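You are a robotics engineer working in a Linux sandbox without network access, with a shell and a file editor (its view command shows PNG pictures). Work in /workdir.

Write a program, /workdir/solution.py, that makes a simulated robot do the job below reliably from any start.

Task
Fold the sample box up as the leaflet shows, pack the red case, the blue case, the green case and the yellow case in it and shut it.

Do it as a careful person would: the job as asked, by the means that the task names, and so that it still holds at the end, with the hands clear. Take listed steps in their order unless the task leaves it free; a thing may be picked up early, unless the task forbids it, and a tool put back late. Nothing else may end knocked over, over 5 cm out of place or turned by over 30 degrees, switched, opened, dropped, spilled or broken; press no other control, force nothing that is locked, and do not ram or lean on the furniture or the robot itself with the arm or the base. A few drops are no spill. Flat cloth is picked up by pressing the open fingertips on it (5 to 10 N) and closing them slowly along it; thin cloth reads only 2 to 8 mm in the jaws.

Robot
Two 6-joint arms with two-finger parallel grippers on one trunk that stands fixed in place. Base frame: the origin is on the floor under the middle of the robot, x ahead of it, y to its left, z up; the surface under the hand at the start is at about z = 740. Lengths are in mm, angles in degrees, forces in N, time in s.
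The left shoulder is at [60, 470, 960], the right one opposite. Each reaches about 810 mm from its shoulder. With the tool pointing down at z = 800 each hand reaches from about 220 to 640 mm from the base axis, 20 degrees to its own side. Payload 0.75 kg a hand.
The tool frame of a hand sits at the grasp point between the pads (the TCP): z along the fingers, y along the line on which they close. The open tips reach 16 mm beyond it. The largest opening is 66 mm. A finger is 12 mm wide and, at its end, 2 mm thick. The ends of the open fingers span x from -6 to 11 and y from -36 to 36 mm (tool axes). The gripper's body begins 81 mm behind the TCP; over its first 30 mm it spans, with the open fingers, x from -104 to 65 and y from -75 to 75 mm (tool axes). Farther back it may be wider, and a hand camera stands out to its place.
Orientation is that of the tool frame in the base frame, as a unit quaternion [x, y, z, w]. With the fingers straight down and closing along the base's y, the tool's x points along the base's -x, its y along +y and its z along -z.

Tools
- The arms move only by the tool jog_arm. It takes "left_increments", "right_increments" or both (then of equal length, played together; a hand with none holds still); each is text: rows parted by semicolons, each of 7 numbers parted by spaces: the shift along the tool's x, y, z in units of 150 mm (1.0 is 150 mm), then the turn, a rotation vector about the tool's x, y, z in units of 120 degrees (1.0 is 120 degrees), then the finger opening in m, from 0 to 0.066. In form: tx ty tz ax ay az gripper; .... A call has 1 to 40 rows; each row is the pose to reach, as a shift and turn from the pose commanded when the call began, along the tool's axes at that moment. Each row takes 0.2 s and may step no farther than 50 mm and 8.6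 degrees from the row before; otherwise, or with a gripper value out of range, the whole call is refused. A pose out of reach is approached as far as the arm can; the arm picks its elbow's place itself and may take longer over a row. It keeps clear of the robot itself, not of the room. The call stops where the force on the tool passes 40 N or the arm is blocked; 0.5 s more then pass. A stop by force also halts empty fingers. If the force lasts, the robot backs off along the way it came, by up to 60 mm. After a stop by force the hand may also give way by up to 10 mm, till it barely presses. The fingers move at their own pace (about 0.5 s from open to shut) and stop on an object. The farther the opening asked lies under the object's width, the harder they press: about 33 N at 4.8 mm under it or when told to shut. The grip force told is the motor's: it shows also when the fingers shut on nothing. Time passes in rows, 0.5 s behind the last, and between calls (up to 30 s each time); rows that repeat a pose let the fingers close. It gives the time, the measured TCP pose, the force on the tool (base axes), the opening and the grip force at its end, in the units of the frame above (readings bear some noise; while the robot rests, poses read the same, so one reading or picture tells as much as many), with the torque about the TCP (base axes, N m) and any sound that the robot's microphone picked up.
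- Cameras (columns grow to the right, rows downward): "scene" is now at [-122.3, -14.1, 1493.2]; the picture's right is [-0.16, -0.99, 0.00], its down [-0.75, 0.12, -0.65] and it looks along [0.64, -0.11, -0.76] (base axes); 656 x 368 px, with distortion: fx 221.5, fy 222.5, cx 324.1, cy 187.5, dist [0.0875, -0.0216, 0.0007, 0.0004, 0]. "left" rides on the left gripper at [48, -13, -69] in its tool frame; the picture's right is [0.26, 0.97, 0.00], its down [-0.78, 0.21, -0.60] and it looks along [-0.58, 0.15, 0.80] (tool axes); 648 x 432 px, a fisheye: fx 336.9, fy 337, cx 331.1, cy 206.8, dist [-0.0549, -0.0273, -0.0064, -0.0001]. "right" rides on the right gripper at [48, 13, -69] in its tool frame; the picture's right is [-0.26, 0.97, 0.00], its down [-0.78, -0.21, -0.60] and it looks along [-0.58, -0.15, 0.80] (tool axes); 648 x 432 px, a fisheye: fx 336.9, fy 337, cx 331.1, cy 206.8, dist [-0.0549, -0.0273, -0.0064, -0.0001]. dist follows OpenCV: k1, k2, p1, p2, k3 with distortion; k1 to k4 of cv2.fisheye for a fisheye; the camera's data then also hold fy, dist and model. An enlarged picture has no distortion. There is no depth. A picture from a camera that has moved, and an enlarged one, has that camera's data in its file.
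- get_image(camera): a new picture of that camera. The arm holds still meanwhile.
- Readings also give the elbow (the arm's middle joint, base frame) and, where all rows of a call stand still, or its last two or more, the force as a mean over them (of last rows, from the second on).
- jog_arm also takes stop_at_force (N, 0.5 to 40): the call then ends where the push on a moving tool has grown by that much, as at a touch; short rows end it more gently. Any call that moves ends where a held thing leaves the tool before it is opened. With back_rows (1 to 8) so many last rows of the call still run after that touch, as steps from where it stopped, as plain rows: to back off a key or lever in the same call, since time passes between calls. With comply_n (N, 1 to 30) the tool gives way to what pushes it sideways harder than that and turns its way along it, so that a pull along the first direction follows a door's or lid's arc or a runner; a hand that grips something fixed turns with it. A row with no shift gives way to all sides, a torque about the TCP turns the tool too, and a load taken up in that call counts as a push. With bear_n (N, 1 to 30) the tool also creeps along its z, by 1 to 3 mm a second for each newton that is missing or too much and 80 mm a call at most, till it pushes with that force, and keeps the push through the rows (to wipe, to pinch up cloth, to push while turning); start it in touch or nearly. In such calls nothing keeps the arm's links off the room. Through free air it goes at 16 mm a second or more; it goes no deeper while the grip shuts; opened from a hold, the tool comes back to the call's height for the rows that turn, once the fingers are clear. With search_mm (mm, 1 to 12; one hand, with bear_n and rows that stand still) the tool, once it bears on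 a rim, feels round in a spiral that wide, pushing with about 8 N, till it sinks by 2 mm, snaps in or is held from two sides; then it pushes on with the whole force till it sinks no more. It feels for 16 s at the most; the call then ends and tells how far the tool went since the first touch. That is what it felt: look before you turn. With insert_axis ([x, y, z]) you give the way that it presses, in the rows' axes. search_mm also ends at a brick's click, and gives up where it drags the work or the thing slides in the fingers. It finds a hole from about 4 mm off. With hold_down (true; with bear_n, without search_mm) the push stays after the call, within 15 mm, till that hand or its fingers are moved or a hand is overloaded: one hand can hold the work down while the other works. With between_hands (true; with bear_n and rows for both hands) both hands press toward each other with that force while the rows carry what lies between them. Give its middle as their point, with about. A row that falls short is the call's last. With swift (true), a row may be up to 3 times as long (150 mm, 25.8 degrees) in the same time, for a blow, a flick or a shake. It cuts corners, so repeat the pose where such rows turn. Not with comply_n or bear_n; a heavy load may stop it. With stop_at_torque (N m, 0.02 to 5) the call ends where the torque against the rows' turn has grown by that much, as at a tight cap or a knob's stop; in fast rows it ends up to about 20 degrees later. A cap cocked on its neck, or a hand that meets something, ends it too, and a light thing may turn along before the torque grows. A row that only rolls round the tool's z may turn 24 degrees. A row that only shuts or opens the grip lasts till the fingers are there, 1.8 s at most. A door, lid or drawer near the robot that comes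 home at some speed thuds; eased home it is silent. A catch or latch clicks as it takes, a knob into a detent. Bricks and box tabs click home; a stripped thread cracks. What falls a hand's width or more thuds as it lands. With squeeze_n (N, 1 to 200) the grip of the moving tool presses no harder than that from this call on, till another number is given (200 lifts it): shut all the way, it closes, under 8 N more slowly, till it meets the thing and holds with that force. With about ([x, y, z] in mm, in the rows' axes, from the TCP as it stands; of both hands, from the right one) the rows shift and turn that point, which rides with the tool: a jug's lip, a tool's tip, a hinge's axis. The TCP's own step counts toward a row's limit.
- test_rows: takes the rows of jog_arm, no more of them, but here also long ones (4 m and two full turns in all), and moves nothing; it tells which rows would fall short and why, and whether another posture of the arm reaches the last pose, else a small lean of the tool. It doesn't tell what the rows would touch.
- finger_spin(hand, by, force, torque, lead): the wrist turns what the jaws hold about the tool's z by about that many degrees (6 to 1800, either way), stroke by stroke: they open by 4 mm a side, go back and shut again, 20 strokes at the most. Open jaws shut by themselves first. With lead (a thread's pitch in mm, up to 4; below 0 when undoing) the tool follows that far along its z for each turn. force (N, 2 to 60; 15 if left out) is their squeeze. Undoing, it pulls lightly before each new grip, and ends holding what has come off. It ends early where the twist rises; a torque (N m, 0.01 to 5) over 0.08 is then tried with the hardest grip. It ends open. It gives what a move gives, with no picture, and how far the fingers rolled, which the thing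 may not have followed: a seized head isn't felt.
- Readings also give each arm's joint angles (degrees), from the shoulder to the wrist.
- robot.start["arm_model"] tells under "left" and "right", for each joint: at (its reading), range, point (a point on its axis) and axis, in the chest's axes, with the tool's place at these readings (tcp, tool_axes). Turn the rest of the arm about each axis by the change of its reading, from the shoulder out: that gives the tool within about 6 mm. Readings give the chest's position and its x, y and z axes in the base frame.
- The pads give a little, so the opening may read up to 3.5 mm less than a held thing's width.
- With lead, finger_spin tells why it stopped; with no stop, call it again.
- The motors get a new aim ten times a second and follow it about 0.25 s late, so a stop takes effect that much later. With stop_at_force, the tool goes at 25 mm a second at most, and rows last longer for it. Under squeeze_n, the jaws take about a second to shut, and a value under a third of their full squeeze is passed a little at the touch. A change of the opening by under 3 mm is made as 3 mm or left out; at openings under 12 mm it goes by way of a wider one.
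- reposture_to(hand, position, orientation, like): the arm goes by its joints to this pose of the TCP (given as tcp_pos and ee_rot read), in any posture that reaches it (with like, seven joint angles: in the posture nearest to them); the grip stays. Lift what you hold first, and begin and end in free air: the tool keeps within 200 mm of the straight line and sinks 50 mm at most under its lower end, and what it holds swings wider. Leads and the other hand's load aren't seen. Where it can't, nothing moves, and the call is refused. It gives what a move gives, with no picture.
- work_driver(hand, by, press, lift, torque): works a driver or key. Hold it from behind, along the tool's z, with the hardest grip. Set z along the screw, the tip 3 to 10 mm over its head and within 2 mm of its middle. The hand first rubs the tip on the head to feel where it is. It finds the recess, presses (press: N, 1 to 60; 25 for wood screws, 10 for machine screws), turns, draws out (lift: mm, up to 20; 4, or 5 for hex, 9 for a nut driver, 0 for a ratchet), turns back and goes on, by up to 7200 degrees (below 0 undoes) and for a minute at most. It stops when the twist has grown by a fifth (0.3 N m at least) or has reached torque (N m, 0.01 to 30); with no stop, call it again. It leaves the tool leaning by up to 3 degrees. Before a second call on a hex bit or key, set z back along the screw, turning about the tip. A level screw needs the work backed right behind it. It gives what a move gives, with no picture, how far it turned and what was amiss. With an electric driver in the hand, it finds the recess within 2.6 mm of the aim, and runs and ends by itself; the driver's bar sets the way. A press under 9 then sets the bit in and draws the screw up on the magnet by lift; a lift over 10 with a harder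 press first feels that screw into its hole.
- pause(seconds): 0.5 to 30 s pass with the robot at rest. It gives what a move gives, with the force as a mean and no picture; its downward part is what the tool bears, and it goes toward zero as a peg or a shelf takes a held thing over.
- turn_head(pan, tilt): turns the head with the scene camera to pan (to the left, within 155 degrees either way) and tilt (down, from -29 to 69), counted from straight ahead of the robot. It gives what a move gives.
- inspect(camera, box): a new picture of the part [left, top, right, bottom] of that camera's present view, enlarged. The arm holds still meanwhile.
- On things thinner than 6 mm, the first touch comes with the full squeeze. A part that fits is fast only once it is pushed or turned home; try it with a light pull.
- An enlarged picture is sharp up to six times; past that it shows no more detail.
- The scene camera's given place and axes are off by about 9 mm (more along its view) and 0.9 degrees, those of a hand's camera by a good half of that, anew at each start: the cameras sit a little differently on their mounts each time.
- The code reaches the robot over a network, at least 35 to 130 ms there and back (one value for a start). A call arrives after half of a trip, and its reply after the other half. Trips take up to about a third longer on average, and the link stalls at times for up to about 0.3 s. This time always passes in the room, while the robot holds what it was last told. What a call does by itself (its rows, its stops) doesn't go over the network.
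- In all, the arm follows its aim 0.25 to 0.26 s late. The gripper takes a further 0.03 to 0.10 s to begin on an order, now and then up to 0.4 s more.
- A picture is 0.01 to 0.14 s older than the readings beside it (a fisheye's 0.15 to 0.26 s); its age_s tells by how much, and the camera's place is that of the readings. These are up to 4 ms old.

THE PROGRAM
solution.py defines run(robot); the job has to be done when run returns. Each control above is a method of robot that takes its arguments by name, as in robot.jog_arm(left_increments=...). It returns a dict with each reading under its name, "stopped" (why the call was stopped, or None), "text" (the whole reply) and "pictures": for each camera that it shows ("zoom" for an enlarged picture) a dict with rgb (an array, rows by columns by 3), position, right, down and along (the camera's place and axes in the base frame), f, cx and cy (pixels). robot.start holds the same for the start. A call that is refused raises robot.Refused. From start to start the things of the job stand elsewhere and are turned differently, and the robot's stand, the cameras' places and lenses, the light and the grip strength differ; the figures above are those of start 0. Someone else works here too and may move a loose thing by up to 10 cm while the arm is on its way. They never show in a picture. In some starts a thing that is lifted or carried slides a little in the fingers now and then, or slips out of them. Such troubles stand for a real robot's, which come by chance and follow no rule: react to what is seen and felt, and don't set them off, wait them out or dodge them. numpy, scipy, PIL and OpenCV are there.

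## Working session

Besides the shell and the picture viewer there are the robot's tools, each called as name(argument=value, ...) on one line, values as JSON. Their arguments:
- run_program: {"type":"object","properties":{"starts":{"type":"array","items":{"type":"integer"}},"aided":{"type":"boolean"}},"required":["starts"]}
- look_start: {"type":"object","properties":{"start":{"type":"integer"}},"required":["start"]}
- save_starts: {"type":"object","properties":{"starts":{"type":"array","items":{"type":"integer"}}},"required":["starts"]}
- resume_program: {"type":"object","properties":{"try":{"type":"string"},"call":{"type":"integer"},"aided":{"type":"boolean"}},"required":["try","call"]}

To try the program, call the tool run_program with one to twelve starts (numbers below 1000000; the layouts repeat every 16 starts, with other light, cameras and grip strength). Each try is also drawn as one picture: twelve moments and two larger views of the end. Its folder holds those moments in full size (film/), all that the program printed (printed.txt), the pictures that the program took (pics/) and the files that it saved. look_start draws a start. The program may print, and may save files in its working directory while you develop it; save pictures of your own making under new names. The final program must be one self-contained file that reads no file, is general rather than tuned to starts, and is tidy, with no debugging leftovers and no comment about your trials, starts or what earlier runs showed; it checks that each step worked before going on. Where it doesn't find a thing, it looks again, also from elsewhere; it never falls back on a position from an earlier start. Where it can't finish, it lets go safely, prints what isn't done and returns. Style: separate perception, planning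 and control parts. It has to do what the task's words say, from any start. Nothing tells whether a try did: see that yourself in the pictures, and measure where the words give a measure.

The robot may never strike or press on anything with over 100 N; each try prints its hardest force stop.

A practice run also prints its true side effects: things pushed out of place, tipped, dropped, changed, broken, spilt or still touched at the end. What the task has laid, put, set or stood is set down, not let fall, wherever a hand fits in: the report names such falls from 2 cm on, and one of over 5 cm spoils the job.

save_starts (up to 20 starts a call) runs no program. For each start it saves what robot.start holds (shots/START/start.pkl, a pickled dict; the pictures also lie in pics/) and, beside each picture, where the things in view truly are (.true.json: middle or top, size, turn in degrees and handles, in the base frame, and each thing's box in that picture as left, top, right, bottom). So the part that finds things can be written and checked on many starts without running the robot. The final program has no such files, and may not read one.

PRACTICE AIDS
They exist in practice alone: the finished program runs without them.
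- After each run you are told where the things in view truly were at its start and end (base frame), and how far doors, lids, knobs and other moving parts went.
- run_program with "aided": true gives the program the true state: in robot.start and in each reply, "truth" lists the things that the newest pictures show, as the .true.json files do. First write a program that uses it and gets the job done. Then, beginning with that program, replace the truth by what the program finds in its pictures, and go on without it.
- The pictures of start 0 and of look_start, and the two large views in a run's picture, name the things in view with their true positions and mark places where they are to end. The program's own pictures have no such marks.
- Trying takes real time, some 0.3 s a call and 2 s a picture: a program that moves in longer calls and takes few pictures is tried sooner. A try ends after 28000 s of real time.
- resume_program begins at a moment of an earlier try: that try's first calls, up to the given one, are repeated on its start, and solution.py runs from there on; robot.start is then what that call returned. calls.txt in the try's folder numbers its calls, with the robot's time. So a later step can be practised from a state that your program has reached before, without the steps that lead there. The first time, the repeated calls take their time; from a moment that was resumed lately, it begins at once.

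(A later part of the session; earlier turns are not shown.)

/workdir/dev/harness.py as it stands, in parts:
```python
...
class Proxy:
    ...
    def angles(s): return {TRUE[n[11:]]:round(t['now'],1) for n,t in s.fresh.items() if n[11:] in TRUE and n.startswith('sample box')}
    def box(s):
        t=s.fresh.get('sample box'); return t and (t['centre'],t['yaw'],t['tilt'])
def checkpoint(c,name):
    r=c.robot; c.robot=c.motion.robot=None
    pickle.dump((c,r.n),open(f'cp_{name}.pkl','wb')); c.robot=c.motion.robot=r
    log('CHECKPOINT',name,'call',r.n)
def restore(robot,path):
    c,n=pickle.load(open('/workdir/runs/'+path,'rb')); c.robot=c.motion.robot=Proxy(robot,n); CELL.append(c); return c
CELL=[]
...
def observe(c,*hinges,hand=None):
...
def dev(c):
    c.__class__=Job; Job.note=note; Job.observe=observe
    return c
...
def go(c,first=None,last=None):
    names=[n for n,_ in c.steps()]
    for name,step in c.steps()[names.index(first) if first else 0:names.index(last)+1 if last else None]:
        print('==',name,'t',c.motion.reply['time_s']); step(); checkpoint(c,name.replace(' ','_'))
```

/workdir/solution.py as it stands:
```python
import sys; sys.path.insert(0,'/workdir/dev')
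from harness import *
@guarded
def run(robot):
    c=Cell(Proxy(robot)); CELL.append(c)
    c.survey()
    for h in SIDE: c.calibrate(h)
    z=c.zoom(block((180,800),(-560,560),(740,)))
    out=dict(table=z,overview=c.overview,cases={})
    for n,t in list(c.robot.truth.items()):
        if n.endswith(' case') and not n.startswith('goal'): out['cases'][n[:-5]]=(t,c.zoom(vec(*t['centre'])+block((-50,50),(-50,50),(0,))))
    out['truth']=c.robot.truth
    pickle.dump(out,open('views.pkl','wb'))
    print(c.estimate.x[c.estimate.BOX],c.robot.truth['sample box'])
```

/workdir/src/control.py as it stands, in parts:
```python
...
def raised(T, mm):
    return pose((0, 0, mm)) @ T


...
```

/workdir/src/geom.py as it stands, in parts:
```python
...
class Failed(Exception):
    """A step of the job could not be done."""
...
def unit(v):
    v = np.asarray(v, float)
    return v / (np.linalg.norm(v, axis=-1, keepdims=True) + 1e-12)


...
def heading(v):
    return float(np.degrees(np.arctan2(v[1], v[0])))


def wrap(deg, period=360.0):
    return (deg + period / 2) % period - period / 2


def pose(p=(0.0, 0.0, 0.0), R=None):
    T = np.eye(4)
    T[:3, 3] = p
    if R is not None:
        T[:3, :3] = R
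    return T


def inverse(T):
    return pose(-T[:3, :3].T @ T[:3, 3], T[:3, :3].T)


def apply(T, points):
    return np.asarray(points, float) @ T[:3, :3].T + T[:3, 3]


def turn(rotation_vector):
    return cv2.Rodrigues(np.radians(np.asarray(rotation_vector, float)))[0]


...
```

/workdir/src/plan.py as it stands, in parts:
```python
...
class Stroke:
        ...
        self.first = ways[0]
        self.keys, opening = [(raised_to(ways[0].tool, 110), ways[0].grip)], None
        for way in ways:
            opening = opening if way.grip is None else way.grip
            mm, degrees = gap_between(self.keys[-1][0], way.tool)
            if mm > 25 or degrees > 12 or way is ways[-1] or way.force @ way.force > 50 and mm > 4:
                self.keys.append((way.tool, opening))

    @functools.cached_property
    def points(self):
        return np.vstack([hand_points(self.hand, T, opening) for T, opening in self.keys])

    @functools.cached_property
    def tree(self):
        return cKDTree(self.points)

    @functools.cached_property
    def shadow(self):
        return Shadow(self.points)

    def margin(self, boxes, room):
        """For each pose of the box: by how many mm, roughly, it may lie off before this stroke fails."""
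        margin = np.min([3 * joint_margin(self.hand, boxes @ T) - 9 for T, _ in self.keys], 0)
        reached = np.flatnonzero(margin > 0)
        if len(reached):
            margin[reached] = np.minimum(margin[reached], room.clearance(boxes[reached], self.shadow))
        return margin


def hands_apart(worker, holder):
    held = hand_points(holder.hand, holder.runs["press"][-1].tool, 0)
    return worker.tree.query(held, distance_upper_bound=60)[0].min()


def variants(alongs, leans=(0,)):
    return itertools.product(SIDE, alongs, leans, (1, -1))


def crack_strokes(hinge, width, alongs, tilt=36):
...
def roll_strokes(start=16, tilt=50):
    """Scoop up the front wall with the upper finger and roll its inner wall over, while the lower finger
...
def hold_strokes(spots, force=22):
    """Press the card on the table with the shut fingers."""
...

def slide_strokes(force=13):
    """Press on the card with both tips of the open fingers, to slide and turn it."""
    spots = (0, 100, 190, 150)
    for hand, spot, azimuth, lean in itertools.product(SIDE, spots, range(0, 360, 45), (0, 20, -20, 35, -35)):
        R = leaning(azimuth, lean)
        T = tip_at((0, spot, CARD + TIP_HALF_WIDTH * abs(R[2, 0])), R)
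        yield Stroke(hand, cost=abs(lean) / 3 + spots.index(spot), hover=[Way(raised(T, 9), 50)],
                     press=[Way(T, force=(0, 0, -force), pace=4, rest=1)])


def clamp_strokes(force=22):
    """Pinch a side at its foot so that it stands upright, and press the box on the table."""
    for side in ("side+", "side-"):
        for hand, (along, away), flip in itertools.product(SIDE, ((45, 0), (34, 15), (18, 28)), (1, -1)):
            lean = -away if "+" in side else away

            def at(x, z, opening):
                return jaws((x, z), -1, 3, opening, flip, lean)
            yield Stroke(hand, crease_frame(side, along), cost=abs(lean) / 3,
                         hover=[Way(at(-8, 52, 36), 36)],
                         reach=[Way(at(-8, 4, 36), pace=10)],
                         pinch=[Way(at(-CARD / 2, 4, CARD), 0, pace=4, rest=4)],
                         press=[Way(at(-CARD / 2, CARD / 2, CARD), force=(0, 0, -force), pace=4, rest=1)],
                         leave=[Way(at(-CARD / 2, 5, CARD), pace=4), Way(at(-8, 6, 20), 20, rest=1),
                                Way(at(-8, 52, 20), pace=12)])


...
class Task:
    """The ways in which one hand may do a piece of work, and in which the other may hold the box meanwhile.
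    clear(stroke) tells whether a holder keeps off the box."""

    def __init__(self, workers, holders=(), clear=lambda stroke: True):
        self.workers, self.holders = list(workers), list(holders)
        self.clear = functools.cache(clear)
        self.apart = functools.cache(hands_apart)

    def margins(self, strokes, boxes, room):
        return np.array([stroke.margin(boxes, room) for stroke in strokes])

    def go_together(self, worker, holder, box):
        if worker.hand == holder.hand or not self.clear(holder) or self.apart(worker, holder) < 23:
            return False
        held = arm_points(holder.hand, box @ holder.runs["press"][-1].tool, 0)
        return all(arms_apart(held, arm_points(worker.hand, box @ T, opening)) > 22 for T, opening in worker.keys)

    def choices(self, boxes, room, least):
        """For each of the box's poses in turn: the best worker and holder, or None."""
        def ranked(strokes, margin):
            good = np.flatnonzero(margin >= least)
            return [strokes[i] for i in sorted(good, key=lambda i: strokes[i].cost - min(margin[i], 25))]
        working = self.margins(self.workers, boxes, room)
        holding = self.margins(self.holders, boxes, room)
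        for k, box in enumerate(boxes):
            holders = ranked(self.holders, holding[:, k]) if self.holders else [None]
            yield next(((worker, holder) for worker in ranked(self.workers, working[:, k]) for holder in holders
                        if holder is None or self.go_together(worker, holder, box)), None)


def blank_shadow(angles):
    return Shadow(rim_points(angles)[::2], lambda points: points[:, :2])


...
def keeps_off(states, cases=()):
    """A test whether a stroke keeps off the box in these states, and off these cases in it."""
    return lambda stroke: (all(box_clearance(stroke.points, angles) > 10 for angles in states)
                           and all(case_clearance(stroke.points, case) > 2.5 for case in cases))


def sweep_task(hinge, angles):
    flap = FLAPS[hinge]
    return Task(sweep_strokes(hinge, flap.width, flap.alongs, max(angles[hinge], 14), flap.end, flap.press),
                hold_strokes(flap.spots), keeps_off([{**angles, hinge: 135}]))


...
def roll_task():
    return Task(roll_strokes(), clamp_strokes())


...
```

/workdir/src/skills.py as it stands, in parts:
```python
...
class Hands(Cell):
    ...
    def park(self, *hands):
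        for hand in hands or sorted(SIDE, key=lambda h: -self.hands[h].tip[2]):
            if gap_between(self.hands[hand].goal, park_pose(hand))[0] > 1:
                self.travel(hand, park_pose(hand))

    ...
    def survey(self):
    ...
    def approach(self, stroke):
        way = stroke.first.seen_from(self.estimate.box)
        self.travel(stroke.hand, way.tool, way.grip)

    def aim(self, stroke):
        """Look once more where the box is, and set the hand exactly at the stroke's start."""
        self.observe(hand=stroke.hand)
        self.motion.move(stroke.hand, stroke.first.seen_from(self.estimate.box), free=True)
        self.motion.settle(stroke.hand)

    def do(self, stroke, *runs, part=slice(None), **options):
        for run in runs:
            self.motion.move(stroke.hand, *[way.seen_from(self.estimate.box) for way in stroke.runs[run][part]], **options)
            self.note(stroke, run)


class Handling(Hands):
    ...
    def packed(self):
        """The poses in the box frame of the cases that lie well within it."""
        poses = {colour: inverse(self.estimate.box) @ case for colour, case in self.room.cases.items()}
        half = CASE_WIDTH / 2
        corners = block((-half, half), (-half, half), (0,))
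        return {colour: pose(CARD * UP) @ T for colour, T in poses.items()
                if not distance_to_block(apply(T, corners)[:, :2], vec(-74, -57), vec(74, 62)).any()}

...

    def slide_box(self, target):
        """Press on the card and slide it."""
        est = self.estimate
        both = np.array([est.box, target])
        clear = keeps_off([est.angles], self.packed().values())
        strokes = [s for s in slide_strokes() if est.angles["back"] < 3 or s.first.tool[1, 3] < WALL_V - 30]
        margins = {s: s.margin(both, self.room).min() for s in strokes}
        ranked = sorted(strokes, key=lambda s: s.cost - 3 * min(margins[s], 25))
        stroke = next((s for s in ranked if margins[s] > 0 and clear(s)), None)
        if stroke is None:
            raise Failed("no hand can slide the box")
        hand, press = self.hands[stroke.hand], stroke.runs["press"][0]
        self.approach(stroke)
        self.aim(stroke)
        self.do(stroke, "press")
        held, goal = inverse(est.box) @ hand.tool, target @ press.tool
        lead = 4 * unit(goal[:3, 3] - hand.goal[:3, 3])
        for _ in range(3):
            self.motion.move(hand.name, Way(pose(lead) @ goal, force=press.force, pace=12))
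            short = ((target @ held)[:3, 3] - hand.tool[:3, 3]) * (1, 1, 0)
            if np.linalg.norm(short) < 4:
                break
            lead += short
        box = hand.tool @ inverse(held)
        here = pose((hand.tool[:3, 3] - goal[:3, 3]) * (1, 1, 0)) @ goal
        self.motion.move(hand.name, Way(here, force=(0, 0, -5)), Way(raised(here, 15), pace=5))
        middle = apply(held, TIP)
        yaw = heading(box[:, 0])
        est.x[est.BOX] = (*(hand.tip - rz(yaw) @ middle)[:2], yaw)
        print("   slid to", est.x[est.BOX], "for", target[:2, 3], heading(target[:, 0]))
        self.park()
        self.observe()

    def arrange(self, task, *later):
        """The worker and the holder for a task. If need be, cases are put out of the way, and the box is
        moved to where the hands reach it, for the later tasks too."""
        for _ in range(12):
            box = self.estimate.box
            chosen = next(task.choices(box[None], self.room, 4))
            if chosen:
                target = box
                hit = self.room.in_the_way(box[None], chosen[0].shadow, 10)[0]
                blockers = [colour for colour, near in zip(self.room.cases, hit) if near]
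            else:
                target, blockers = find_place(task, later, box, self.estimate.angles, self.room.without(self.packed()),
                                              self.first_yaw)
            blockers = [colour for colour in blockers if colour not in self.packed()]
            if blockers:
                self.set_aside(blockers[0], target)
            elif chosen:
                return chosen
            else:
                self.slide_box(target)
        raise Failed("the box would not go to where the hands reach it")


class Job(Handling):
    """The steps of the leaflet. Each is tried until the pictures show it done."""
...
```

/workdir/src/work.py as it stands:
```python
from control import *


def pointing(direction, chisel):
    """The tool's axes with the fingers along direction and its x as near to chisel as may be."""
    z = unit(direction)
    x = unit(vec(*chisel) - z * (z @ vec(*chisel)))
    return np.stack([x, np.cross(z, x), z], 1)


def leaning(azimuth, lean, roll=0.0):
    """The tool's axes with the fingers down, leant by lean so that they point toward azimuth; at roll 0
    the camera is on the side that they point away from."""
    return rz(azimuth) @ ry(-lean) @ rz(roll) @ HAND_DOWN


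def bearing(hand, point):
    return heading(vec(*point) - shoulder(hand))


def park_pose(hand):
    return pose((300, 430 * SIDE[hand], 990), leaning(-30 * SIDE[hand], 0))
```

```bash
cd /workdir; grep -l -i "click" runs/*/out.txt; ls runs/069_start10; for r in $(grep -l -i "click" runs/*/out.txt | head -3); do d=$(dirname $r); echo == $d; cat $d/solution.py 2>/dev/null | head -40; cat $r | head -30; done
```

```text
runs/053_start10/out.txt
calls.txt
cp_brace.pkl
cp_end.pkl
cp_low.pkl
film
film.png
out.txt
pics
printed.txt
servo.pkl
sheet.png
solution.py
== runs/053_start10
import sys; sys.path.insert(0,'/workdir/dev')
from harness import *
@guarded
def run(robot):
    c=dev(restore(robot,'052_start10/cp_end.pkl')); m=c.motion
    watch('front','top','inner')
    H=c.hands['right']
    C=c.estimate.box@crease_frame('front',0)
    def at(x,z,tilt,o,cmd=None,**k): return Way(C@jaws((x,z),-1,tilt,o,-1,0),o if cmd is None else cmd,**k)
    def say(l):
        A=peek(c,WATCH); f,t,i=[A[k] for k in WATCH]
        v=-76.6-45*cos(f)-6.7*cos(f+t)-45.9*cos(f+t+i); z=1.4+45*sin(f)+6.7*sin(f+t)+45.9*sin(f+t+i)
        print(l,apply(inverse(C),H.tip),'F',C[:3,:3].T@H.felt,'w',H.width,m.reply['right_grasp_force'],A,'tab',v,z,[x for x in m.reply if x[:5] not in('left_','right','chest','stopp','text','time_','head ','truth','pictu')])
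    print(m.reply.get('heard'))
    G=H.goal
    m.move('right',Way(G,0,rest=1),Way(G,30,rest=2),Way(raised(G,50),pace=12),squeeze_n=200); say('left')
    m.take(c.robot.pause(seconds=10)); say('later')
    R0=H.goal[:3,:3]
    best=max((rz(a)@R0 for a in (90,-90)),key=lambda R:joint_margin('right',tip_at(apply(C,(-7,0,50)),R)))
    T=tip_at(apply(C,(-7,0,48)),best)
    m.move('right',Way(raised(T,14),20),free=True); m.settle('right')
    for f in (8,16,24,32):
        m.move('right',Way(T,None,(0,0,-f),pace=4,rest=4)); say('ridge%d'%f); print(m.reply.get('heard'))
    m.move('right',Way(T,pace=4),Way(raised(T,30))); say('up')
    m.take(c.robot.pause(seconds=20)); say('later')
    c.park(); c.observe(); shot(c,'end')
click, click
left [-4.7 -0.8 61.7] F [-0.9 -0.  -1.8] w 29.6 0.0 {'front': 89.5, 'top': 79.7, 'inner': 99.2} tab -69.13 1.77 []
later [-6.7 -0.5 64.9] F [-1.7  0.5 -0.6] w 29.6 0.1 {'front': 89.5, 'top': 79.7, 'inner': 99.2} tab -69.13 1.77 []
ridge8 [-4.  -0.1 47.2] F [ 1.9 -1.8  7.8] w 20.4 0.1 {'front': 89.9, 'top': 79.7, 'inner': 99.2} tab -69.13 1.72 []
None
ridge16 [-4.5  0.1 47.1] F [ 1.4 -0.7 13.2] w 20.4 0.1 {'front': 90.6, 'top': 79.8, 'inner': 99.2} tab -69.2 1.62 []
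None
ridge24 [-4.8  0.2 46.1] F [-0.8 -0.5 17.9] w 20.4 0.0 {'front': 90.5, 'top': 87.4, 'inner': 91.7} tab -69.19 0.74 []
None
ridge32 [-4.5  0.2 46.1] F [ 1.  -0.5 25.6] w 20.6 0.2 {'front': 90.2, 'top': 88.7, 'inner': 90.3} tab -69.1 0.63 []
None
up [-7.1  0.5 77.8] F [-0.1  0.5 -1.2] w 20.6 0.0 {'front': 89.3, 'top': 88.8, 'inner': 90.3} tab -69.17 0.74 []
later [-9.3  2.6 83.2] F [-0.3  0.2 -0.7] w 20.6 0.0 {'front': 89.3, 'top': 88.8, 'inner': 90.3} tab -69.17 0.74 []
sync  140 264 [375.5   0.8 -15.4] ([372.0, 0.0, 742.0], -16.0, 0) front:89 top:89 inner:90 side+:89 fe+:80 be+:80 side-:91 fe-:90 be-:80
CHECKPOINT end call 458
```

```bash
cd /workdir; for k in 046 047 048 049 050 051 052; do d=$(ls -d runs/${k}_*); echo "== $d"; sed -n 5,30p $d/solution.py | cut -c1-200 | grep -v "def say\|peek\|print(l,\|v=-76"; done
```

```text
== runs/046_start10
    c=dev(restore(robot,'035_start10/cp_aim.pkl')); m=c.motion
    roll=Task(roll_strokes(),clamp_strokes())
    watch('front','top','inner')
    w=min((s for s in roll.workers if s.hand=='right'),key=lambda s:gap_between(c.estimate.box@s.first.tool,c.hands['right'].goal)[1])
    h=min((s for s in roll.holders if s.hand=='left'),key=lambda s:sum(gap_between(c.estimate.box@s.runs['press'][0].tool,c.hands['left'].goal)))
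        note(c,w,l); H=c.hands[w.hand]; C=inverse(c.estimate.box@w.frame); T=C@H.tool
        tips=[apply(T,TIP+(0,s*H.width/2,0)) for s in (1,-1)]; tips.sort(key=lambda p:p[0]); p=tips[0]-(0,0,45)
        print('      r',np.hypot(p[0],p[2]),'phi',np.degrees(np.arctan2(p[2],p[0]))%360,'low',tips[1],'grasp',m.reply['right_grasp_force'],[x for x in m.reply['text'].split('\n')[20:] if 'head pan' no
    c.do(w,'fold',squeeze_n=200)
    W=[x.seen_from(c.estimate.box) for x in w.runs['roll']]
    for a,b in ((0,2),(2,4),(4,6),(6,7),(7,9)):
        m.move(w.hand,*W[a:b]); say('r%d'%b)
    checkpoint(c,'r8')
    c.do(w,'shut',squeeze_n=200); say('shut')
    checkpoint(c,'shut')
    H=c.hands[w.hand]
    for f in (4,8,12):
        m.move(w.hand,Way(H.goal,f,rest=3)); say('open%d'%f)
    c.do(w,'leave'); c.park(w.hand); c.do(h,'leave'); c.park(); c.observe(); shot(c,'end')
== runs/047_start10
    c=dev(restore(robot,'046_start10/cp_r8.pkl')); m=c.motion
    roll=Task(roll_strokes(),clamp_strokes())
    watch('front','top','inner')
    w=min((s for s in roll.workers if s.hand=='right'),key=lambda s:sum(gap_between(c.estimate.box@s.runs['roll'][-1].tool,c.hands['right'].goal)))
    h=min((s for s in roll.holders if s.hand=='left'),key=lambda s:sum(gap_between(c.estimate.box@s.runs['press'][0].tool,c.hands['left'].goal)))
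    H=c.hands[w.hand]; C=c.estimate.box@w.frame; T=inverse(C)@H.goal; flip=np.sign(T[0,1]); lean=np.degrees(np.arcsin(T[1,2])); print(flip,lean)
        note(c,w,l); T=inverse(C)@H.tool
        tips=[apply(T,TIP+(0,s*H.width/2,0)) for s in (1,-1)]; tips.sort(key=lambda p:p[0])
        print('      in',tips[0],'out',tips[1],'grasp',m.reply['right_grasp_force'],[x for x in m.reply['text'].split('\n')[20:] if 'head pan' not in x and 'chest' not in x])
    def at(x,z,tilt,o,cmd=None,**k): return Way(C@jaws((x,z),-1,tilt,o,flip,lean),o if cmd is None else cmd,**k)
    m.move(w.hand,at(-23.5,9,7,27,pace=3),squeeze_n=200); say('turned')
    for x in (-18,-13,-8):
        o=3-x
        m.move(w.hand,at(x,9+(x+23.5)*.12,7 if x<-9 else 4,o,o-6,pace=1.5,rest=1)); say('x%d'%x)
    m.move(w.hand,at(-7,11,4,8.4,0,rest=3)); say('shut')
    checkpoint(c,'shut')
    for f in (10,13):
        m.move(w.hand,Way(H.goal,f,rest=3)); say('open%d'%f)
    c.do(w,'leave'); c.park(w.hand); c.do(h,'leave'); c.park(); c.observe(); shot(c,'end')
== runs/048_start10
    c=dev(restore(robot,'047_start10/cp_shut.pkl')); m=c.motion
    roll=Task(roll_strokes(),clamp_strokes())
    watch('front','top','inner')
    w=min((s for s in roll.workers if s.hand=='right'),key=lambda s:sum(gap_between(c.estimate.box@s.runs['roll'][-1].tool,c.hands['right'].goal)))
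    h=min((s for s in roll.holders if s.hand=='left'),key=lambda s:sum(gap_between(c.estimate.box@s.runs['press'][0].tool,c.hands['left'].goal)))
    H=c.hands[w.hand]; C=c.estimate.box@w.frame; T=inverse(C)@H.goal; flip=np.sign(T[0,1]); lean=np.degrees(np.arcsin(T[1,2])); print(flip,lean)
        note(c,w,l); T=inverse(C)@H.tool
        tips=[apply(T,TIP+(0,s*H.width/2,0)) for s in (1,-1)]; tips.sort(key=lambda p:p[0])
        print('      in',tips[0],'out',tips[1],'grasp',m.reply['right_grasp_force'],[x for x in m.reply['text'].split('\n')[20:] if 'head pan' not in x and 'chest' not in x])
    def at(x,z,tilt,o,cmd=None,**k): return Way(C@jaws((x,z),-1,tilt,o,flip,lean),o if cmd is None else cmd,**k)
    G=H.goal
    for f in (10,20,30):
        m.move(w.hand,Way(G,0,(0,0,-f),rest=4)); say('press%d'%f)
    pic=c.picture('right'); keep(pic,'hand')
    for box in ([130,120,330,300],[330,120,530,300]): keep(c.robot.inspect(camera='right',box=box)['pictures']['zoom'],'z')
    checkpoint(c,'pressed')
    m.move(w.hand,Way(G,0,rest=1))
    c.do(w,'leave'); c.park(w.hand); c.do(h,'leave'); c.park(); c.observe(); shot(c,'end')
== runs/049_start10
    c=dev(restore(robot,'048_start10/cp_pressed.pkl')); m=c.motion
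    roll=Task(roll_strokes(),clamp_strokes())
    watch('front','top','inner')
    w=min((s for s in roll.workers if s.hand=='right'),key=lambda s:sum(gap_between(c.estimate.box@s.runs['roll'][-1].tool,c.hands['right'].goal)))
    h=min((s for s in roll.holders if s.hand=='left'),key=lambda s:sum(gap_between(c.estimate.box@s.runs['press'][0].tool,c.hands['left'].goal)))
    H=c.hands[w.hand]; C=c.estimate.box@w.frame; T=inverse(C)@H.goal; flip=np.sign(T[0,1]); lean=np.degrees(np.arcsin(T[1,2])); print(flip,lean)
        note(c,w,l); T=inverse(C)@H.tool
        tips=[apply(T,TIP+(0,s*H.width/2,0)) for s in (1,-1)]; tips.sort(key=lambda p:p[0])
        print('      in',tips[0],'out',tips[1],'grasp',m.reply['right_grasp_force'],[x for x in m.reply['text'].split('\n')[20:] if 'head pan' not in x and 'chest' not in x])
    def at(x,z,tilt,o,cmd=None,**k): return Way(C@jaws((x,z),-1,tilt,o,flip,lean),o if cmd is None else cmd,**k)
    G=H.goal
    m.move(w.hand,Way(G,0,rest=1))
    c.do(w,'leave')
    checkpoint(c,'caught')
    R0=H.goal[:3,:3]
    best=max((rz(a)@R0 for a in (90,-90)),key=lambda R:joint_margin('right',tip_at(apply(C,(-7,0,50)),R)))
    T=tip_at(apply(C,(-7,0,49)),best); print(joint_margin('right',T))
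    m.move(w.hand,Way(raised(T,14),20),free=True); m.settle(w.hand); say('over')
    for f in (8,16,24,32):
        m.move(w.hand,Way(T,None,(0,0,-f),pace=4,rest=4)); say('press%d'%f)
    shot(c,'pressed')
    m.move(w.hand,Way(T,pace=4),Way(raised(T,30))); say('up')
    c.park(w.hand); c.do(h,'leave'); c.park(); c.observe(); shot(c,'end')
== runs/050_start10
    c=dev(restore(robot,'048_start10/cp_pressed.pkl')); m=c.motion
    roll=Task(roll_strokes(),clamp_strokes())
    watch('front','top','inner')
    w=min((s for s in roll.workers if s.hand=='right'),key=lambda s:sum(gap_between(c.estimate.box@s.runs['roll'][-1].tool,c.hands['right'].goal)))
    h=min((s for s in roll.holders if s.hand=='left'),key=lambda s:sum(gap_between(c.estimate.box@s.runs['press'][0].tool,c.hands['left'].goal)))
    H=c.hands[w.hand]; C=c.estimate.box@w.frame; T=inverse(C)@H.goal; flip=np.sign(T[0,1]); lean=np.degrees(np.arcsin(T[1,2])); print(flip,lean)
        note(c,w,l); T=inverse(C)@H.tool
        tips=[apply(T,TIP+(0,s*H.width/2,0)) for s in (1,-1)]; tips.sort(key=lambda p:p[0])
        print('      in',tips[0],'out',tips[1],'grasp',m.reply['right_grasp_force'],[x for x in m.reply['text'].split('\n')[20:] if 'head pan' not in x and 'chest' not in x])
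    def at(x,z,tilt,o,cmd=None,**k): return Way(C@jaws((x,z),-1,tilt,o,flip,lean),o if cmd is None else cmd,**k)
    G=H.goal
    m.move(w.hand,Way(G,0,(0,0,-10),rest=1))
    c.do(h,'leave'); say('unclamped')
    mine=cKDTree(hand_points('right',inverse(c.estimate.box)@G,9))
    opts=[]
    for u,ln,fl,tip in itertools.product((-75,-60,60,75),(15,25,35,45),(1,-1),(0,-20,20)):
        z=ry(np.sign(u)*ln)@rx(tip)@vec(0,0,-1); R=pointing(z,(0,fl,0))
        T=tip_at((u,-70,49+abs(R[2,0])*0),R)
        d=mine.query(hand_points('left',T,0))[0].min(); mg=joint_margin('left',c.estimate.box@T)
        if mg>3: opts.append((min(d,35)+min(mg,10)-ln/10-abs(tip)/4,u,ln,fl,tip,d,mg,T))
    opts.sort(key=lambda o:-o[0]); [print(*o[:-1]) for o in opts[:5]]
    T=c.estimate.box@opts[0][-1]
    m.travel('left',raised(T,12),0); m.settle('left'); state(c,'left','over')
    checkpoint(c,'over')
    for f in (8,16,24,32):
== runs/051_start10
    c=dev(restore(robot,'050_start10/cp_pressed.pkl')); m=c.motion
    watch('front','top','inner')
    H=c.hands['right']; L=c.hands['left']
    for n in SIDE:
        T=c.hands[n].read; D=nudge_of(inverse(T)@pose(c.estimate.box[:3,:3]@(0,-10*SIDE[n],0))@T)/([150]*3+[120]*3)
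        print(n,c.robot.test_rows(**{n+'_increments':' '.join('%.4f'%v for v in D)+' 0.0'})['text'])
    T=L.read; D=nudge_of(inverse(T)@pose(c.estimate.box[:3,:3]@(0,-10,0))@T)/([150]*3+[120]*3)
    r=m.take(c.robot.jog_arm(left_increments=' '.join('%.4f'%v for v in D)+' 0.0')); print(r['text'][:400],r['stopped'],list(r))
    m.reposture('left',raised(pose(c.estimate.box[:3,:3]@(0,70,0))@L.read,20)); c.park('left')
    C=c.estimate.box@crease_frame('front',0)
    R0=H.goal[:3,:3]
    best=max((rz(a)@R0 for a in (90,-90)),key=lambda R:joint_margin('right',tip_at(apply(C,(-7,0,50)),R)))
    T=tip_at(apply(C,(-7,0,49)),best)
    checkpoint(c,'over')
    for f in (8,16,24,32):
    shot(c,'pressed')
    m.move('right',Way(T,pace=4),Way(raised(T,30)))
    c.park(); c.observe(); shot(c,'end')
== runs/052_start10
    c=dev(restore(robot,'051_start10/cp_over.pkl')); m=c.motion
    watch('front','top','inner')
    H=c.hands['right']
    C=c.estimate.box@crease_frame('front',0)
    def at(x,z,tilt,o,cmd=None,**k): return Way(C@jaws((x,z),-1,tilt,o,-1,0),o if cmd is None else cmd,**k)
    m.move('right',at(-17,62,0,26),at(-17,12,0,26),free=True); m.settle('right'); say('down')
    checkpoint(c,'down')
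    G=H.goal
    for f in (4,6,7.5,10,13):
        m.move('right',Way(G,0,rest=8),squeeze_n=f); say('sq%g'%f)
    for f in (10,20,30):
        m.move('right',Way(G,0,(0,0,-f),rest=4)); say('press%g'%f)
    for box in ([200,0,420,150],):
        keep(c.robot.inspect(camera='right',box=box)['pictures']['zoom'],'z')
```

```bash
cd /workdir; python3 - <<'E'
import re
s=open('src/plan.py').read()
s=s.replace('''    clear(stroke) tells whether a holder keeps off the box."""

    def __init__(self, workers, holders=(), clear=lambda stroke: True):
        self.workers, self.holders = list(workers), list(holders)''','''    clear(stroke) tells whether a holder keeps off the box; the arms stay the gap apart."""

    def __init__(self, workers, holders=(), clear=lambda stroke: True, gap=22):
        self.workers, self.holders, self.gap = list(workers), list(holders), gap''')
s=s.replace("self.apart(worker, holder) < 23:","self.apart(worker, holder) < self.gap:")
s=s.replace("opening)) > 22 for T, opening in worker.keys)","opening)) >= self.gap for T, opening in worker.keys)")
s=s.replace("return Task(roll_strokes(), clamp_strokes())","return Task(roll_strokes(), clamp_strokes(), gap=14.5)")
open('src/plan.py','w').write(s)
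E
time python3 dev/r5.py
cat > solution.py <<'E'
import sys; sys.path.insert(0,'/workdir/dev')
from harness import *
@guarded
def run(robot):
    c=dev(Job(Proxy(robot))); CELL.append(c); c.survey(); checkpoint(c,'survey'); go(c)
E
```

```text
1_start0[304.  21.  32.]; crack side- [392. -20.   8.] b 3s; back ear+ [368. -20.   8.]  5s; front ear+ [330. -20.   8.]  5s; crack wing- [418. -20.   8.]  1s
1_start1[337. -51. -37.]; back ear+ [318. -20. -13.] g 7s; front ear- [380. -35. -13.]  5s
_start12[479.  -2.  -5.]; crack side+ [392. -80.  -5.]  4s; back ear+ [330. -35.   3.] g 7s; back ear- [342. -35.  -5.]  8s; crack wing- [368. -35.  -5.]  3s
1_start2[485. -14.  19.]; crack side+ [368.  -5.  19.]  7s; front ear+ [368.  -5.  -5.]  9s
1_start5[ 350. -149.   32.]; back ear+ [342. -95.  32.]  8s; back ear- [380. -65.   8.] g 11s; crack wing- [418. -65.   8.]  1s
1_start9[447.  30.   4.]; crack side+ [355. -35.  -4.]  4s; crack side- [392. -35.   4.]  3s; back ear+ [368.  -5.   4.]  6s; crack wing- [368.  -5.  -4.]  3s
real	0m43.592s
user	1m24.249s
sys	0m0.816s
```

run_program(starts=[10], aided=true)

```text
start 10: the program ran to its end; ended at 570 s after 337 calls; force stops 0; side effects: none; picture: runs/072_start10/film.png
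truly, at the start (base frame, mm): sample box middle [357.0, -25.0, 741.0], turned -8.0 degrees; red case middle [339.0, -344.0, 749.0], turned -161.0 degrees; sample box inside top [357.0, -24.0, 743.0], turned -8.0 degrees; blue case middle [377.0, -268.0, 749.0], turned 156.0 degrees; green case middle [276.0, 315.0, 749.0], turned 180.0 degrees; yellow case middle [474.0, 343.0, 749.0], turned -114.0 degrees; sample box inner wall middle [337.0, -174.0, 741.0], turned to 0.0 degrees (shut 90.0, open 0.0); sample box wall top middle [340.0, -149.0, 741.0], turned to -0.0 degrees (shut 90.0, open 0.0); sample box front wall middle [343.0, -124.0, 741.0], turned to -0.0 degrees (shut 90.0, open 0.0); sample box right front ear middle [456.0, -141.0, 741.0], turned to -0.0 degrees (shut 90.0, open 0.0); sample box lid middle [383.0, 166.0, 741.0], turned to 0.0 degrees (shut 90.0, open 0.0); sample box left front ear middle [230.0, -111.0, 741.0], turned to -0.0 degrees (shut 90.0, open 0.0); sample box right side middle [470.0, -41.0, 741.0], turned to 0.0 degrees (shut 90.0, open 0.0); sample box lid flap middle [395.0, 255.0, 741.0], turned to 0.0 degrees (shut 90.0, open 0.0); sample box left lid wing middle [280.0, 183.0, 741.0], turned to 0.0 degrees (shut 90.0, open 0.0); sample box back wall middle [370.0, 73.0, 741.0], turned to -0.0 degrees (shut 90.0, open 0.0)
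truly, at the end (base frame, mm): sample box middle [325.0, -35.0, 741.0], turned -13.0 degrees; red case middle [339.0, -344.0, 749.0], turned -161.0 degrees; sample box inside top [325.0, -34.0, 743.0], turned -13.0 degrees; blue case middle [377.0, -268.0, 749.0], turned 156.0 degrees; green case middle [276.0, 315.0, 749.0], turned 180.0 degrees; yellow case middle [474.0, 343.0, 749.0], turned -114.0 degrees; sample box lid flap middle [389.0, 240.0, 741.0], turned to 0.0 degrees (shut 90.0, open 0.0); sample box inner wall middle [290.0, -182.0, 742.0], turned to 0.0 degrees (shut 90.0, open 0.0); sample box left lid wing middle [268.0, 180.0, 742.0], turned to 0.2 degrees (shut 90.0, open 0.0); sample box right front ear middle [394.0, -156.0, 764.0], turned to -0.6 degrees (shut 90.0, open 0.0); sample box wall top middle [296.0, -157.0, 742.0], turned to 0.4 degrees (shut 90.0, open 0.0); sample box lid middle [369.0, 153.0, 742.0], turned to -0.0 degrees (shut 90.0, open 0.0); sample box front wall middle [302.0, -132.0, 742.0], turned to 0.1 degrees (shut 90.0, open 0.0); sample box left front ear middle [208.0, -112.0, 764.0], turned to -1.2 degrees (shut 90.0, open 0.0); sample box left back ear middle [254.0, 83.0, 763.0], turned to -1.2 degrees (shut 90.0, open 0.0); sample box right lid wing middle [471.0, 132.0, 742.0], turned to 0.3 degrees (shut 90.0, open 0.0)
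truly, parts that move: sample box inner wall turns from 90 (shut) to 0 (open) degrees: 0 at the start, 0 to 0 on the way, 0 at the end; sample box wall top turns from 90 (shut) to 0 (open) degrees: -0 at the start, -0 to 0.4 on the way, 0.4 at the end; sample box front wall turns from 90 (shut) to 0 (open) degrees: -0 at the start, -0.1 to 0.2 on the way, 0.1 at the end; sample box right front ear turns from 90 (shut) to 0 (open) degrees: -0 at the start, -7.2 to 0.1 on the way, -0.6 at the end; sample box lid turns from 90 (shut) to 0 (open) degrees: 0 at the start, -0.1 to 0.2 on the way, -0 at the end; sample box left front ear turns from 90 (shut) to 0 (open) degrees: -0 at the start, -2.3 to -0 on the way, -1.2 at the end; sample box right side turns from 90 (shut) to 0 (open) degrees: 0 at the start, 0 to 139.7 on the way, 81.7 at the end; sample box lid flap turns from 90 (shut) to 0 (open) degrees: 0 at the start, 0 to 0 on the way, 0 at the end
```

```bash
cd /workdir; d=$(ls -d runs/*/ | tail -1); cat ${d}out.txt | cut -c1-220
```

```text
blank [356. -20.  -6.] 0.87 [396, 53]
fingers 51 0.13
left 1 129 150 [-0.1  0.   0.   0.   0.  -0. ] [358.2 -26.3  -7.7]
left 2 198 270 [-1.1 -0.2 -0.4  0.  -0.  -0.1] [361.5 -25.8  -8.1]
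left 3 152 181 [-0.4 -0.  -0.1 -0.  -0.1 -0. ] [360.3 -26.2  -7.9]
left 4 159 176 [ 0.1 -0.1 -0.1  0.1 -0.  -0.1] [359.5 -26.   -7.8]
fingers 55 0.13
right 1 180 193 [ 0.  0.  0.  0. -0.  0.] [360.8 -25.1  -7.7]
right 2 109 116 [-0.1 -0.4  0.1 -0.   0.   0. ] [361.2 -24.5  -7.7]
right 3 112 116 [-0.7  0.2  0.1 -0.1 -0.1 -0. ] [362.7 -24.7  -7.5]
right 4 220 241 [-0.   0.   0.  -0.1  0.1  0.1] [361.6 -24.8  -7.6]
CHECKPOINT survey call 29
== side+ t 50.5
   r press tip [15.2 -3.8  0.9] off [-2.4 -3.8  1.2] F [-4.7 -5.4 29.1] w 64.8  
   r nip tip [19.2 -3.9  0.3] off [ 5.1 -3.9  0.4] F [ 4.6  1.5 27.6] w 54.6  
   r tilt tip [ 5.4 -4.1 11.6] off [-1.6 -4.1 -5.7] F [ 0.1  2.1 21.7] w 31.6  
   r leave tip [19.4 -1.7 15.6] off [ 2.3 -1.7  0.2] F [-2.7 -2.9  0.5] w 65.6  
sync 424 431 [361.8 -24.4  -7.9] err [ 0.2  0.3 -0.3] tilt 0 
   r press tip [17.6 -3.6  0.7] off [ 0.1 -3.6  1. ] F [-3.7 -3.3 29.8] w 64.8  
   r nip tip [20.2 -3.7  0.5] off [ 6.1 -3.7  0.7] F [ 5.4  1.5 25. ] w 55.2  
   r tilt tip [ 5.9 -4.2 11.6] off [-1.1 -4.2 -5.7] F [ 1.2  1.8 18.9] w 31.6  
   r leave tip [18. -2. 14.] off [ 0.9 -2.  -1.4] F [-2.5 -3.9  0.6] w 65.6  
sync 415 428 [359.8 -24.1  -8.3] err [ 0.2 -0.3 -0.7] tilt 0 
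   r press tip [17.4 -4.1  0.9] off [-0.2 -4.1  1.2] F [-6.4 -5.6 27.1] w 64.8  
   r nip tip [20.8 -4.4  0.4] off [ 6.7 -4.4  0.5] F [ 4.1  0.7 26.5] w 56.2  
   r tilt tip [ 6.3 -4.8 11.8] off [-0.6 -4.8 -5.5] F [-0.5 -1.6 23.9] w 32.0  
   r leave tip [19.4 -2.9 12.8] off [ 2.3 -2.9 -2.6] F [-3.2 -2.8  0.5] w 65.8  
sync 434 441 [359.6 -23.8  -8.5] err [ 0.  -0.1  0.1] tilt 0 side+:15
   l press tip [ -2.9 103.1   1.8] off [-2.9  3.1 -1. ] F [-1.8  3.4 19.8] w 0.0  
   r fold tip [-47.6  -3.2  27.2] off [ 9.5 -3.2  4.4] F [7.4 2.  2.7] w 66.0  
   r press tip [-53.6  -3.2  23. ] off [ 3.5 -3.2  0.2] F [ 4.9 -0.9  4.9] w 66.0  
   r leave tip [-17.9  -0.2  60.2] off [ 0.6 -0.2  0.4] F [ 0.3 -0.2 -1.5] w 65.8  
   l leave tip [-2.6 96.8 18.1] off [-2.6 -3.2  0.3] F [ 0.  -0.2 -1.2] w 0.0  
sync 381 389 [348.8 -25.8 -12.5] err [ 0.2 -0.   0.1] tilt 0 side+:66
   l press tip [ -3.5 102.2   1.9] off [-3.5  2.2 -0.9] F [-2.2  3.5 20.9] w 0.0  
   r fold tip [-57.3   0.2  23.9] off [-0.2  0.2  1.1] F [ 1.1 -0.6  7.7] w 66.0  
   r press tip [-58.5   0.   22.8] off [-1.5  0.   0.1] F [3.9 1.1 5.9] w 66.0  
   r leave tip [-17.8   0.6  58.9] off [1.  0.6 2.8] F [-0.3  0.1 -0.6] w 65.8  
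   l leave tip [ -2.2 101.4  15.8] off [-2.2  1.4 -2. ] F [-0.1 -0.2 -1.1] w 0.0  
sync 347 383 [348.2 -25.8 -12.7] err [-0.4 -0.1 -0.1] tilt 0 side+:82
CHECKPOINT side+ call 126
== side- t 255.4
   l press tip [ -1.3 101.9   2.1] off [-1.3  1.9 -0.7] F [-3.6  1.3 14.6] w 49.8  
   slid to [389.  -23.7  -1.1] for [392.5 -20. ] 0.32
sync 355 412 [368.9 -20.9 -11.9] err [ 0.3 -0.2 -0.3] tilt 0 side+:82
   l press tip [20.3 -3.9 -0.6] off [ 2.7 -3.9 -0.3] F [ 0.8 -2.9 31.1] w 64.6  
   l nip tip [18.5 -3.6 -0.7] off [ 4.4 -3.6 -0.6] F [ 4.6 -3.9 29.3] w 56.6  
   l tilt tip [10.5 -3.9 16.5] off [ 3.6 -3.9 -0.8] F [ 7.4 -7.1 27. ] w 51.8  
   l leave tip [17.7  1.1 16.7] off [0.6 1.1 1.3] F [-1.6  1.8 -1.9] w 65.6  
sync 314 405 [371.1 -25.4 -11.6] err [-0.4  0.4  0. ] tilt 0 side+:82 side-:21
   r press tip [  -1.6 -103.7    2.9] off [-1.6 -3.7  0.1] F [-1.9 -2.7 20.4] w 0.0  
   l fold tip [-56.4   0.9  22.9] off [0.6 0.9 0.1] F [ 5.1 -1.9  5.5] w 66.0  
   l press tip [-56.9   1.   22.4] off [ 0.2  1.  -0.4] F [ 5.4 -0.8  3.8] w 66.0  
   l leave tip [-18.9   0.3  57.2] off [-0.1  0.3  1.1] F [-0.9  0.6 -1.4] w 65.6  
   r leave tip [   0.4 -103.1   16.9] off [ 0.4 -3.1 -0.9] F [ 0.6  1.1 -1.8] w 0.0  
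sync 270 388 [372.6 -26.4 -12. ] err [-0.   0.3 -0.4] tilt 0 side+:82 side-:80
CHECKPOINT side- call 179
== back ear+ t 359.6
   r press tip [-2.1 -1.8  2.4] off [-2.1 -1.8 -0.4] F [-0.3 -3.2 11.8] w 49.6  
   slid to [334.7 -36.4  -0.8] for [330. -35.] 0.32
sync 268 390 [343.5 -36.6 -12.7] err [-0.1  0.2 -0.1] tilt 0 side+:82 side-:80
   r press tip [ 0.1 -2.3  2.3] off [ 0.1 -2.3 -0.5] F [-0.5 -0.1 14.2] w 50.0  
   slid to [334.6 -36.5  -0.4] for [330. -35.] 0.32
sync 291 381 [340.8 -37.7 -12.5] err [1.2 0.1 0.1] tilt 0 side+:82 side-:80
   r press tip [-1.9 -2.9  2.3] off [-1.9 -2.9 -0.5] F [-1.3 -5.  13.2] w 49.6  
   slid to [331.7 -35.7  -0.8] for [330. -35.] 0.32
sync 293 374 [334.  -36.4 -12.9] err [ 0.4  0.4 -0.3] tilt 0 side+:82 side-:80
   r press tip [-1.3 -2.6  2.2] off [-1.3 -2.6 -0.6] F [-1.7 -2.7 16.7] w 49.6  
   slid to [332.8 -36.2  -0.9] for [330. -35.] 0.32
sync 286 374 [334.1 -37.  -12.8] err [ 1.5 -0.2 -0.2] tilt 0 side+:82 side-:80
   r press tip [-0.  -3.5  2.3] off [-0.  -3.5 -0.5] F [ 0.4 -3.  15.8] w 49.8  
   slid to [335.8 -37.1  -1.1] for [330. -35.] 0.32
sync 287 373 [333.1 -37.2 -12.8] err [ 1.5 -0.5 -0.2] tilt 0 side+:82 side-:80
   r press tip [-1.5 -2.3  2.3] off [-1.5 -2.3 -0.5] F [-1.3 -2.5 14.7] w 49.6  
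   slid to [335.5 -36.5  -1.7] for [330. -35.] 0.32
sync 287 371 [332.5 -36.3 -12.8] err [ 0.9  0.5 -0.2] tilt 0 side+:82 side-:80
   r press tip [-0.8 -2.7  2.1] off [-0.8 -2.7 -0.7] F [ 0.1 -3.1 12.4] w 49.6  
   slid to [333.1 -37.7  -0.8] for [330. -35.] 0.32
sync 285 371 [331.8 -36.4 -12.9] err [ 1.2  0.4 -0.2] tilt 0 side+:82 side-:80
   r press tip [-0.6 -2.4  2.3] off [-0.6 -2.4 -0.5] F [-0.1 -3.2 15.9] w 49.6  
   slid to [335.9 -35.1  -0.8] for [330. -35.] 0.32
sync 283 371 [331.6 -36.6 -12.8] err [ 1.   0.2 -0.2] tilt 0 side+:82 side-:80
   r press tip [-0.9 -2.4  2.3] off [-0.9 -2.4 -0.5] F [-1.3 -2.8 16.7] w 49.8  
   slid to [336.1 -36.   -0.8] for [330. -35.] 0.32
sync 285 371 [331.2 -35.8 -12.8] err [ 0.6 -0.  -0.2] tilt 0 side+:82 side-:80
   r press tip [-0.7 -2.2  2.3] off [-0.7 -2.2 -0.5] F [ 0.1 -0.6 14. ] w 50.0  
   slid to [332.6 -34.9  -0.4] for [330. -35.] 0.32
sync 284 371 [330.9 -36.2 -12.8] err [ 1.3 -0.4 -0.2] tilt 0 side+:82 side-:80
   r press tip [-0.8 -2.   2.1] off [-0.8 -2.  -0.7] F [ 1.2 -3.3 14.8] w 49.6  
   slid to [337.2 -31.6   0. ] for [330. -35.] 0.32
sync 284 370 [330.2 -34.6 -12.7] err [ 0.6  0.2 -0.1] tilt 0 side+:82 side-:80
   r press tip [-0.1 -3.   2.4] off [-0.1 -3.  -0.4] F [ 0.1 -2.5 13. ] w 49.6  
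   slid to [336.6 -33.8  -0.1] for [330. -35.] 0.32
sync 285 370 [330.2 -35.  -12.7] err [ 0.6 -0.3 -0.1] tilt 0 side+:82 side-:80
Traceback (most recent call last):
  File "/workdir/dev/harness.py", line 44, in run
    try: f(robot)
         ~^^^^^^^
  File "solution.py", line 5, in run
    c=dev(Job(Proxy(robot))); CELL.append(c); c.survey(); checkpoint(c,'survey'); go(c)
                                                                                  ~~^^^
  File "/workdir/dev/harness.py", line 108, in go
    print('==',name,'t',c.motion.reply['time_s']); step(); checkpoint(c,name.replace(' ','_'))
                                                   ~~~~^^
  File "/workdir/src/skills.py", line 446, in <lambda>
    + [(ear, lambda ear=ear: self.fold_ear(ear, *front)) for ear in ("back ear+", "back ear-", "front ear+", "front ear-")]
                             ~~~~~~~~~~~~~^^^^^^^^^^^^^
  File "/workdir/src/skills.py", line 327, in fold_ear
    self.until(f"the {ear} is not in", lambda: self.angle(ear) > (70 if "front" in ear else 86),
    ~~~~~~~~~~^^^^^^^^^^^^^^^^^^^^^^^^^^^^^^^^^^^^^^^^^^^^^^^^^^^^^^^^^^^^^^^^^^^^^^^^^^^^^^^^^^
  File "/workdir/src/skills.py", line 274, in until
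    step()
    ~~~~^^
  File "/workdir/src/skills.py", line 328, in <lambda>
    lambda: self.fold(ear_task(ear, self.estimate.angles), *later), 4, [ear])
            ~~~~~~~~~^^^^^^^^^^^^^^^^^^^^^^^^^^^^^^^^^^^^^^^^^^^^^
  File "/workdir/src/skills.py", line 310, in fold
    worker, holder = self.arrange(task, *later)
                     ~~~~~~~~~~~~^^^^^^^^^^^^^^
  File "/workdir/src/skills.py", line 263, in arrange
    raise Failed("the box would not go to where the hands reach it")
geom.Failed: the box would not go to where the hands reach it

CHECKPOINT end call 337
```

```bash
cd /workdir; python3 - <<'E'
s=open('src/plan.py').read()
a=s.index('def slide_strokes'); b=s.index('def clamp_strokes')
s=s[:a]+s[b:]
a=s.index('    def choices(self, boxes'); b=s.index('def blank_shadow')
s=s[:a]+'''    @functools.cached_property
    def levers(self):
        """How far each holder is from the line along which each worker pushes."""
        tips = np.array([apply(holder.first.tool, TIP) for holder in self.holders])
        return np.array([np.abs(apply(inverse(worker.frame), tips)[:, 1]) for worker in self.workers])

    def pick(self, working, holding, boxes, least):
        """Given their margins, the best worker and holder for all of these poses of the box, or None."""
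        def costs(strokes, margins):
            return np.where(margins >= least, [stroke.cost for stroke in strokes] - np.minimum(margins, 25), np.inf)
        cost = costs(self.workers, working)
        if not self.holders:
            return (self.workers[cost.argmin()], None) if cost.min() < np.inf else None
        cost = cost[:, None] + costs(self.holders, holding) + self.lever_cost * self.levers
        pairs = np.argwhere(cost < np.inf)
        for i, j in pairs[np.argsort(cost[cost < np.inf])]:
            if all(self.go_together(self.workers[i], self.holders[j], box) for box in boxes):
                return self.workers[i], self.holders[j]
        return None

    def choice(self, boxes, room, least):
        return self.pick(*(self.margins(strokes, boxes, room).min(1) for strokes in (self.workers, self.holders)), boxes, least)

    def choices(self, boxes, room, least):
        """The choice for each of the box's poses in turn."""
        working, holding = (self.margins(strokes, boxes, room) for strokes in (self.workers, self.holders))
        return (self.pick(working[:, k], holding[:, k], [box], least) for k, box in enumerate(boxes))


'''+s[b:]
s=s.replace('''lambda stroke: True, gap=22):
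        self.workers, self.holders, self.gap = list(workers), list(holders), gap''','''lambda stroke: True, gap=22, lever_cost=0.0):
        self.workers, self.holders, self.gap, self.lever_cost = list(workers), list(holders), gap, lever_cost''')
s=s.replace("return np.array([stroke.margin(boxes, room) for stroke in strokes])","return np.array([stroke.margin(boxes, room) for stroke in strokes]).reshape(-1, len(boxes))")
s=s.replace("keeps_off([{**angles, hinge: 135}]))","keeps_off([{**angles, hinge: 135}]), lever_cost=0.25)")
s=s.replace('''@functools.cache
def roll_task():''','''def slide_tasks(angles, cases):
    """Ways to slide the box: with one hand on the floor and one on the lid, which also turns it, or with one."""
    clear = keeps_off([angles], cases)
    on_floor = [stroke for stroke in hold_strokes([(0, -30), (0, 30)], 12) if clear(stroke)]
    if angles["back"] > 3:
        return [Task(on_floor)]
    return [Task(on_floor, hold_strokes([(0, 190), (0, 230), (0, 150)], 12), clear, gap=35), Task(on_floor)]


@functools.cache
def roll_task():''')
open('src/plan.py','w').write(s)
s=open('src/skills.py').read()
a=s.index('    def slide_box'); b=s.index('    def arrange')
s=s[:a]+'''    def slide_box(self, target):
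        """Press on the card and slide it."""
        est = self.estimate
        ends = np.array([est.box, target])
        choices = (task.choice(ends, self.room, 2) for task in slide_tasks(est.angles, self.packed().values()))
        strokes = [stroke for stroke in next(filter(None, choices), ()) if stroke]
        if not strokes:
            raise Failed("no hand can slide the box")
        for stroke in strokes:
            self.approach(stroke)
            self.aim(stroke)
            self.do(stroke, "press")
        start, presses = est.box, {stroke.hand: stroke.runs["press"][0] for stroke in strokes}
        held = {name: apply(inverse(start), self.hands[name].tip) for name in presses}
        leads = {name: np.zeros(3) for name in presses}
        for _ in range(4):
            short = {name: (apply(target, held[name]) - self.hands[name].tip) * (1, 1, 0) for name in presses}
            if max(np.linalg.norm(v) for v in short.values()) < 3:
                break
            for name, v in short.items():
                leads[name] += v if leads[name].any() else 4 * unit(v)
            self.motion.run({name: [Way(pose(leads[name]) @ target @ way.tool, force=way.force, pace=12)]
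                             for name, way in presses.items()})
        tips = [self.hands[name].tip for name in presses]
        marks = list(held.values())
        yaw = heading(tips[1] - tips[0]) - heading(marks[1] - marks[0]) if len(tips) > 1 else heading(start[:, 0])
        est.x[est.BOX] = (*(tips[0] - rz(yaw) @ marks[0])[:2], wrap(yaw))
        print("   slid to", est.x[est.BOX], "for", target[:2, 3], heading(target[:, 0]), len(tips), "hands")
        self.motion.run({name: [Way(est.box @ way.tool, force=(0, 0, -4)), Way(raised(est.box @ way.tool, 15), pace=5)]
                         for name, way in presses.items()})
        self.park()
        self.observe()

'''+s[b:]
s=s.replace("chosen = next(task.choices(box[None], self.room, 4))","chosen = task.choice(box[None], self.room, 4)")
open('src/skills.py','w').write(s)
E
cat > solution.py <<'E'
import sys; sys.path.insert(0,'/workdir/dev')
from harness import *
@guarded
def run(robot):
    c=dev(restore(robot,'072_start10/cp_side-.pkl')); go(c,'back ear+')
E
```

```text
(no output)
```

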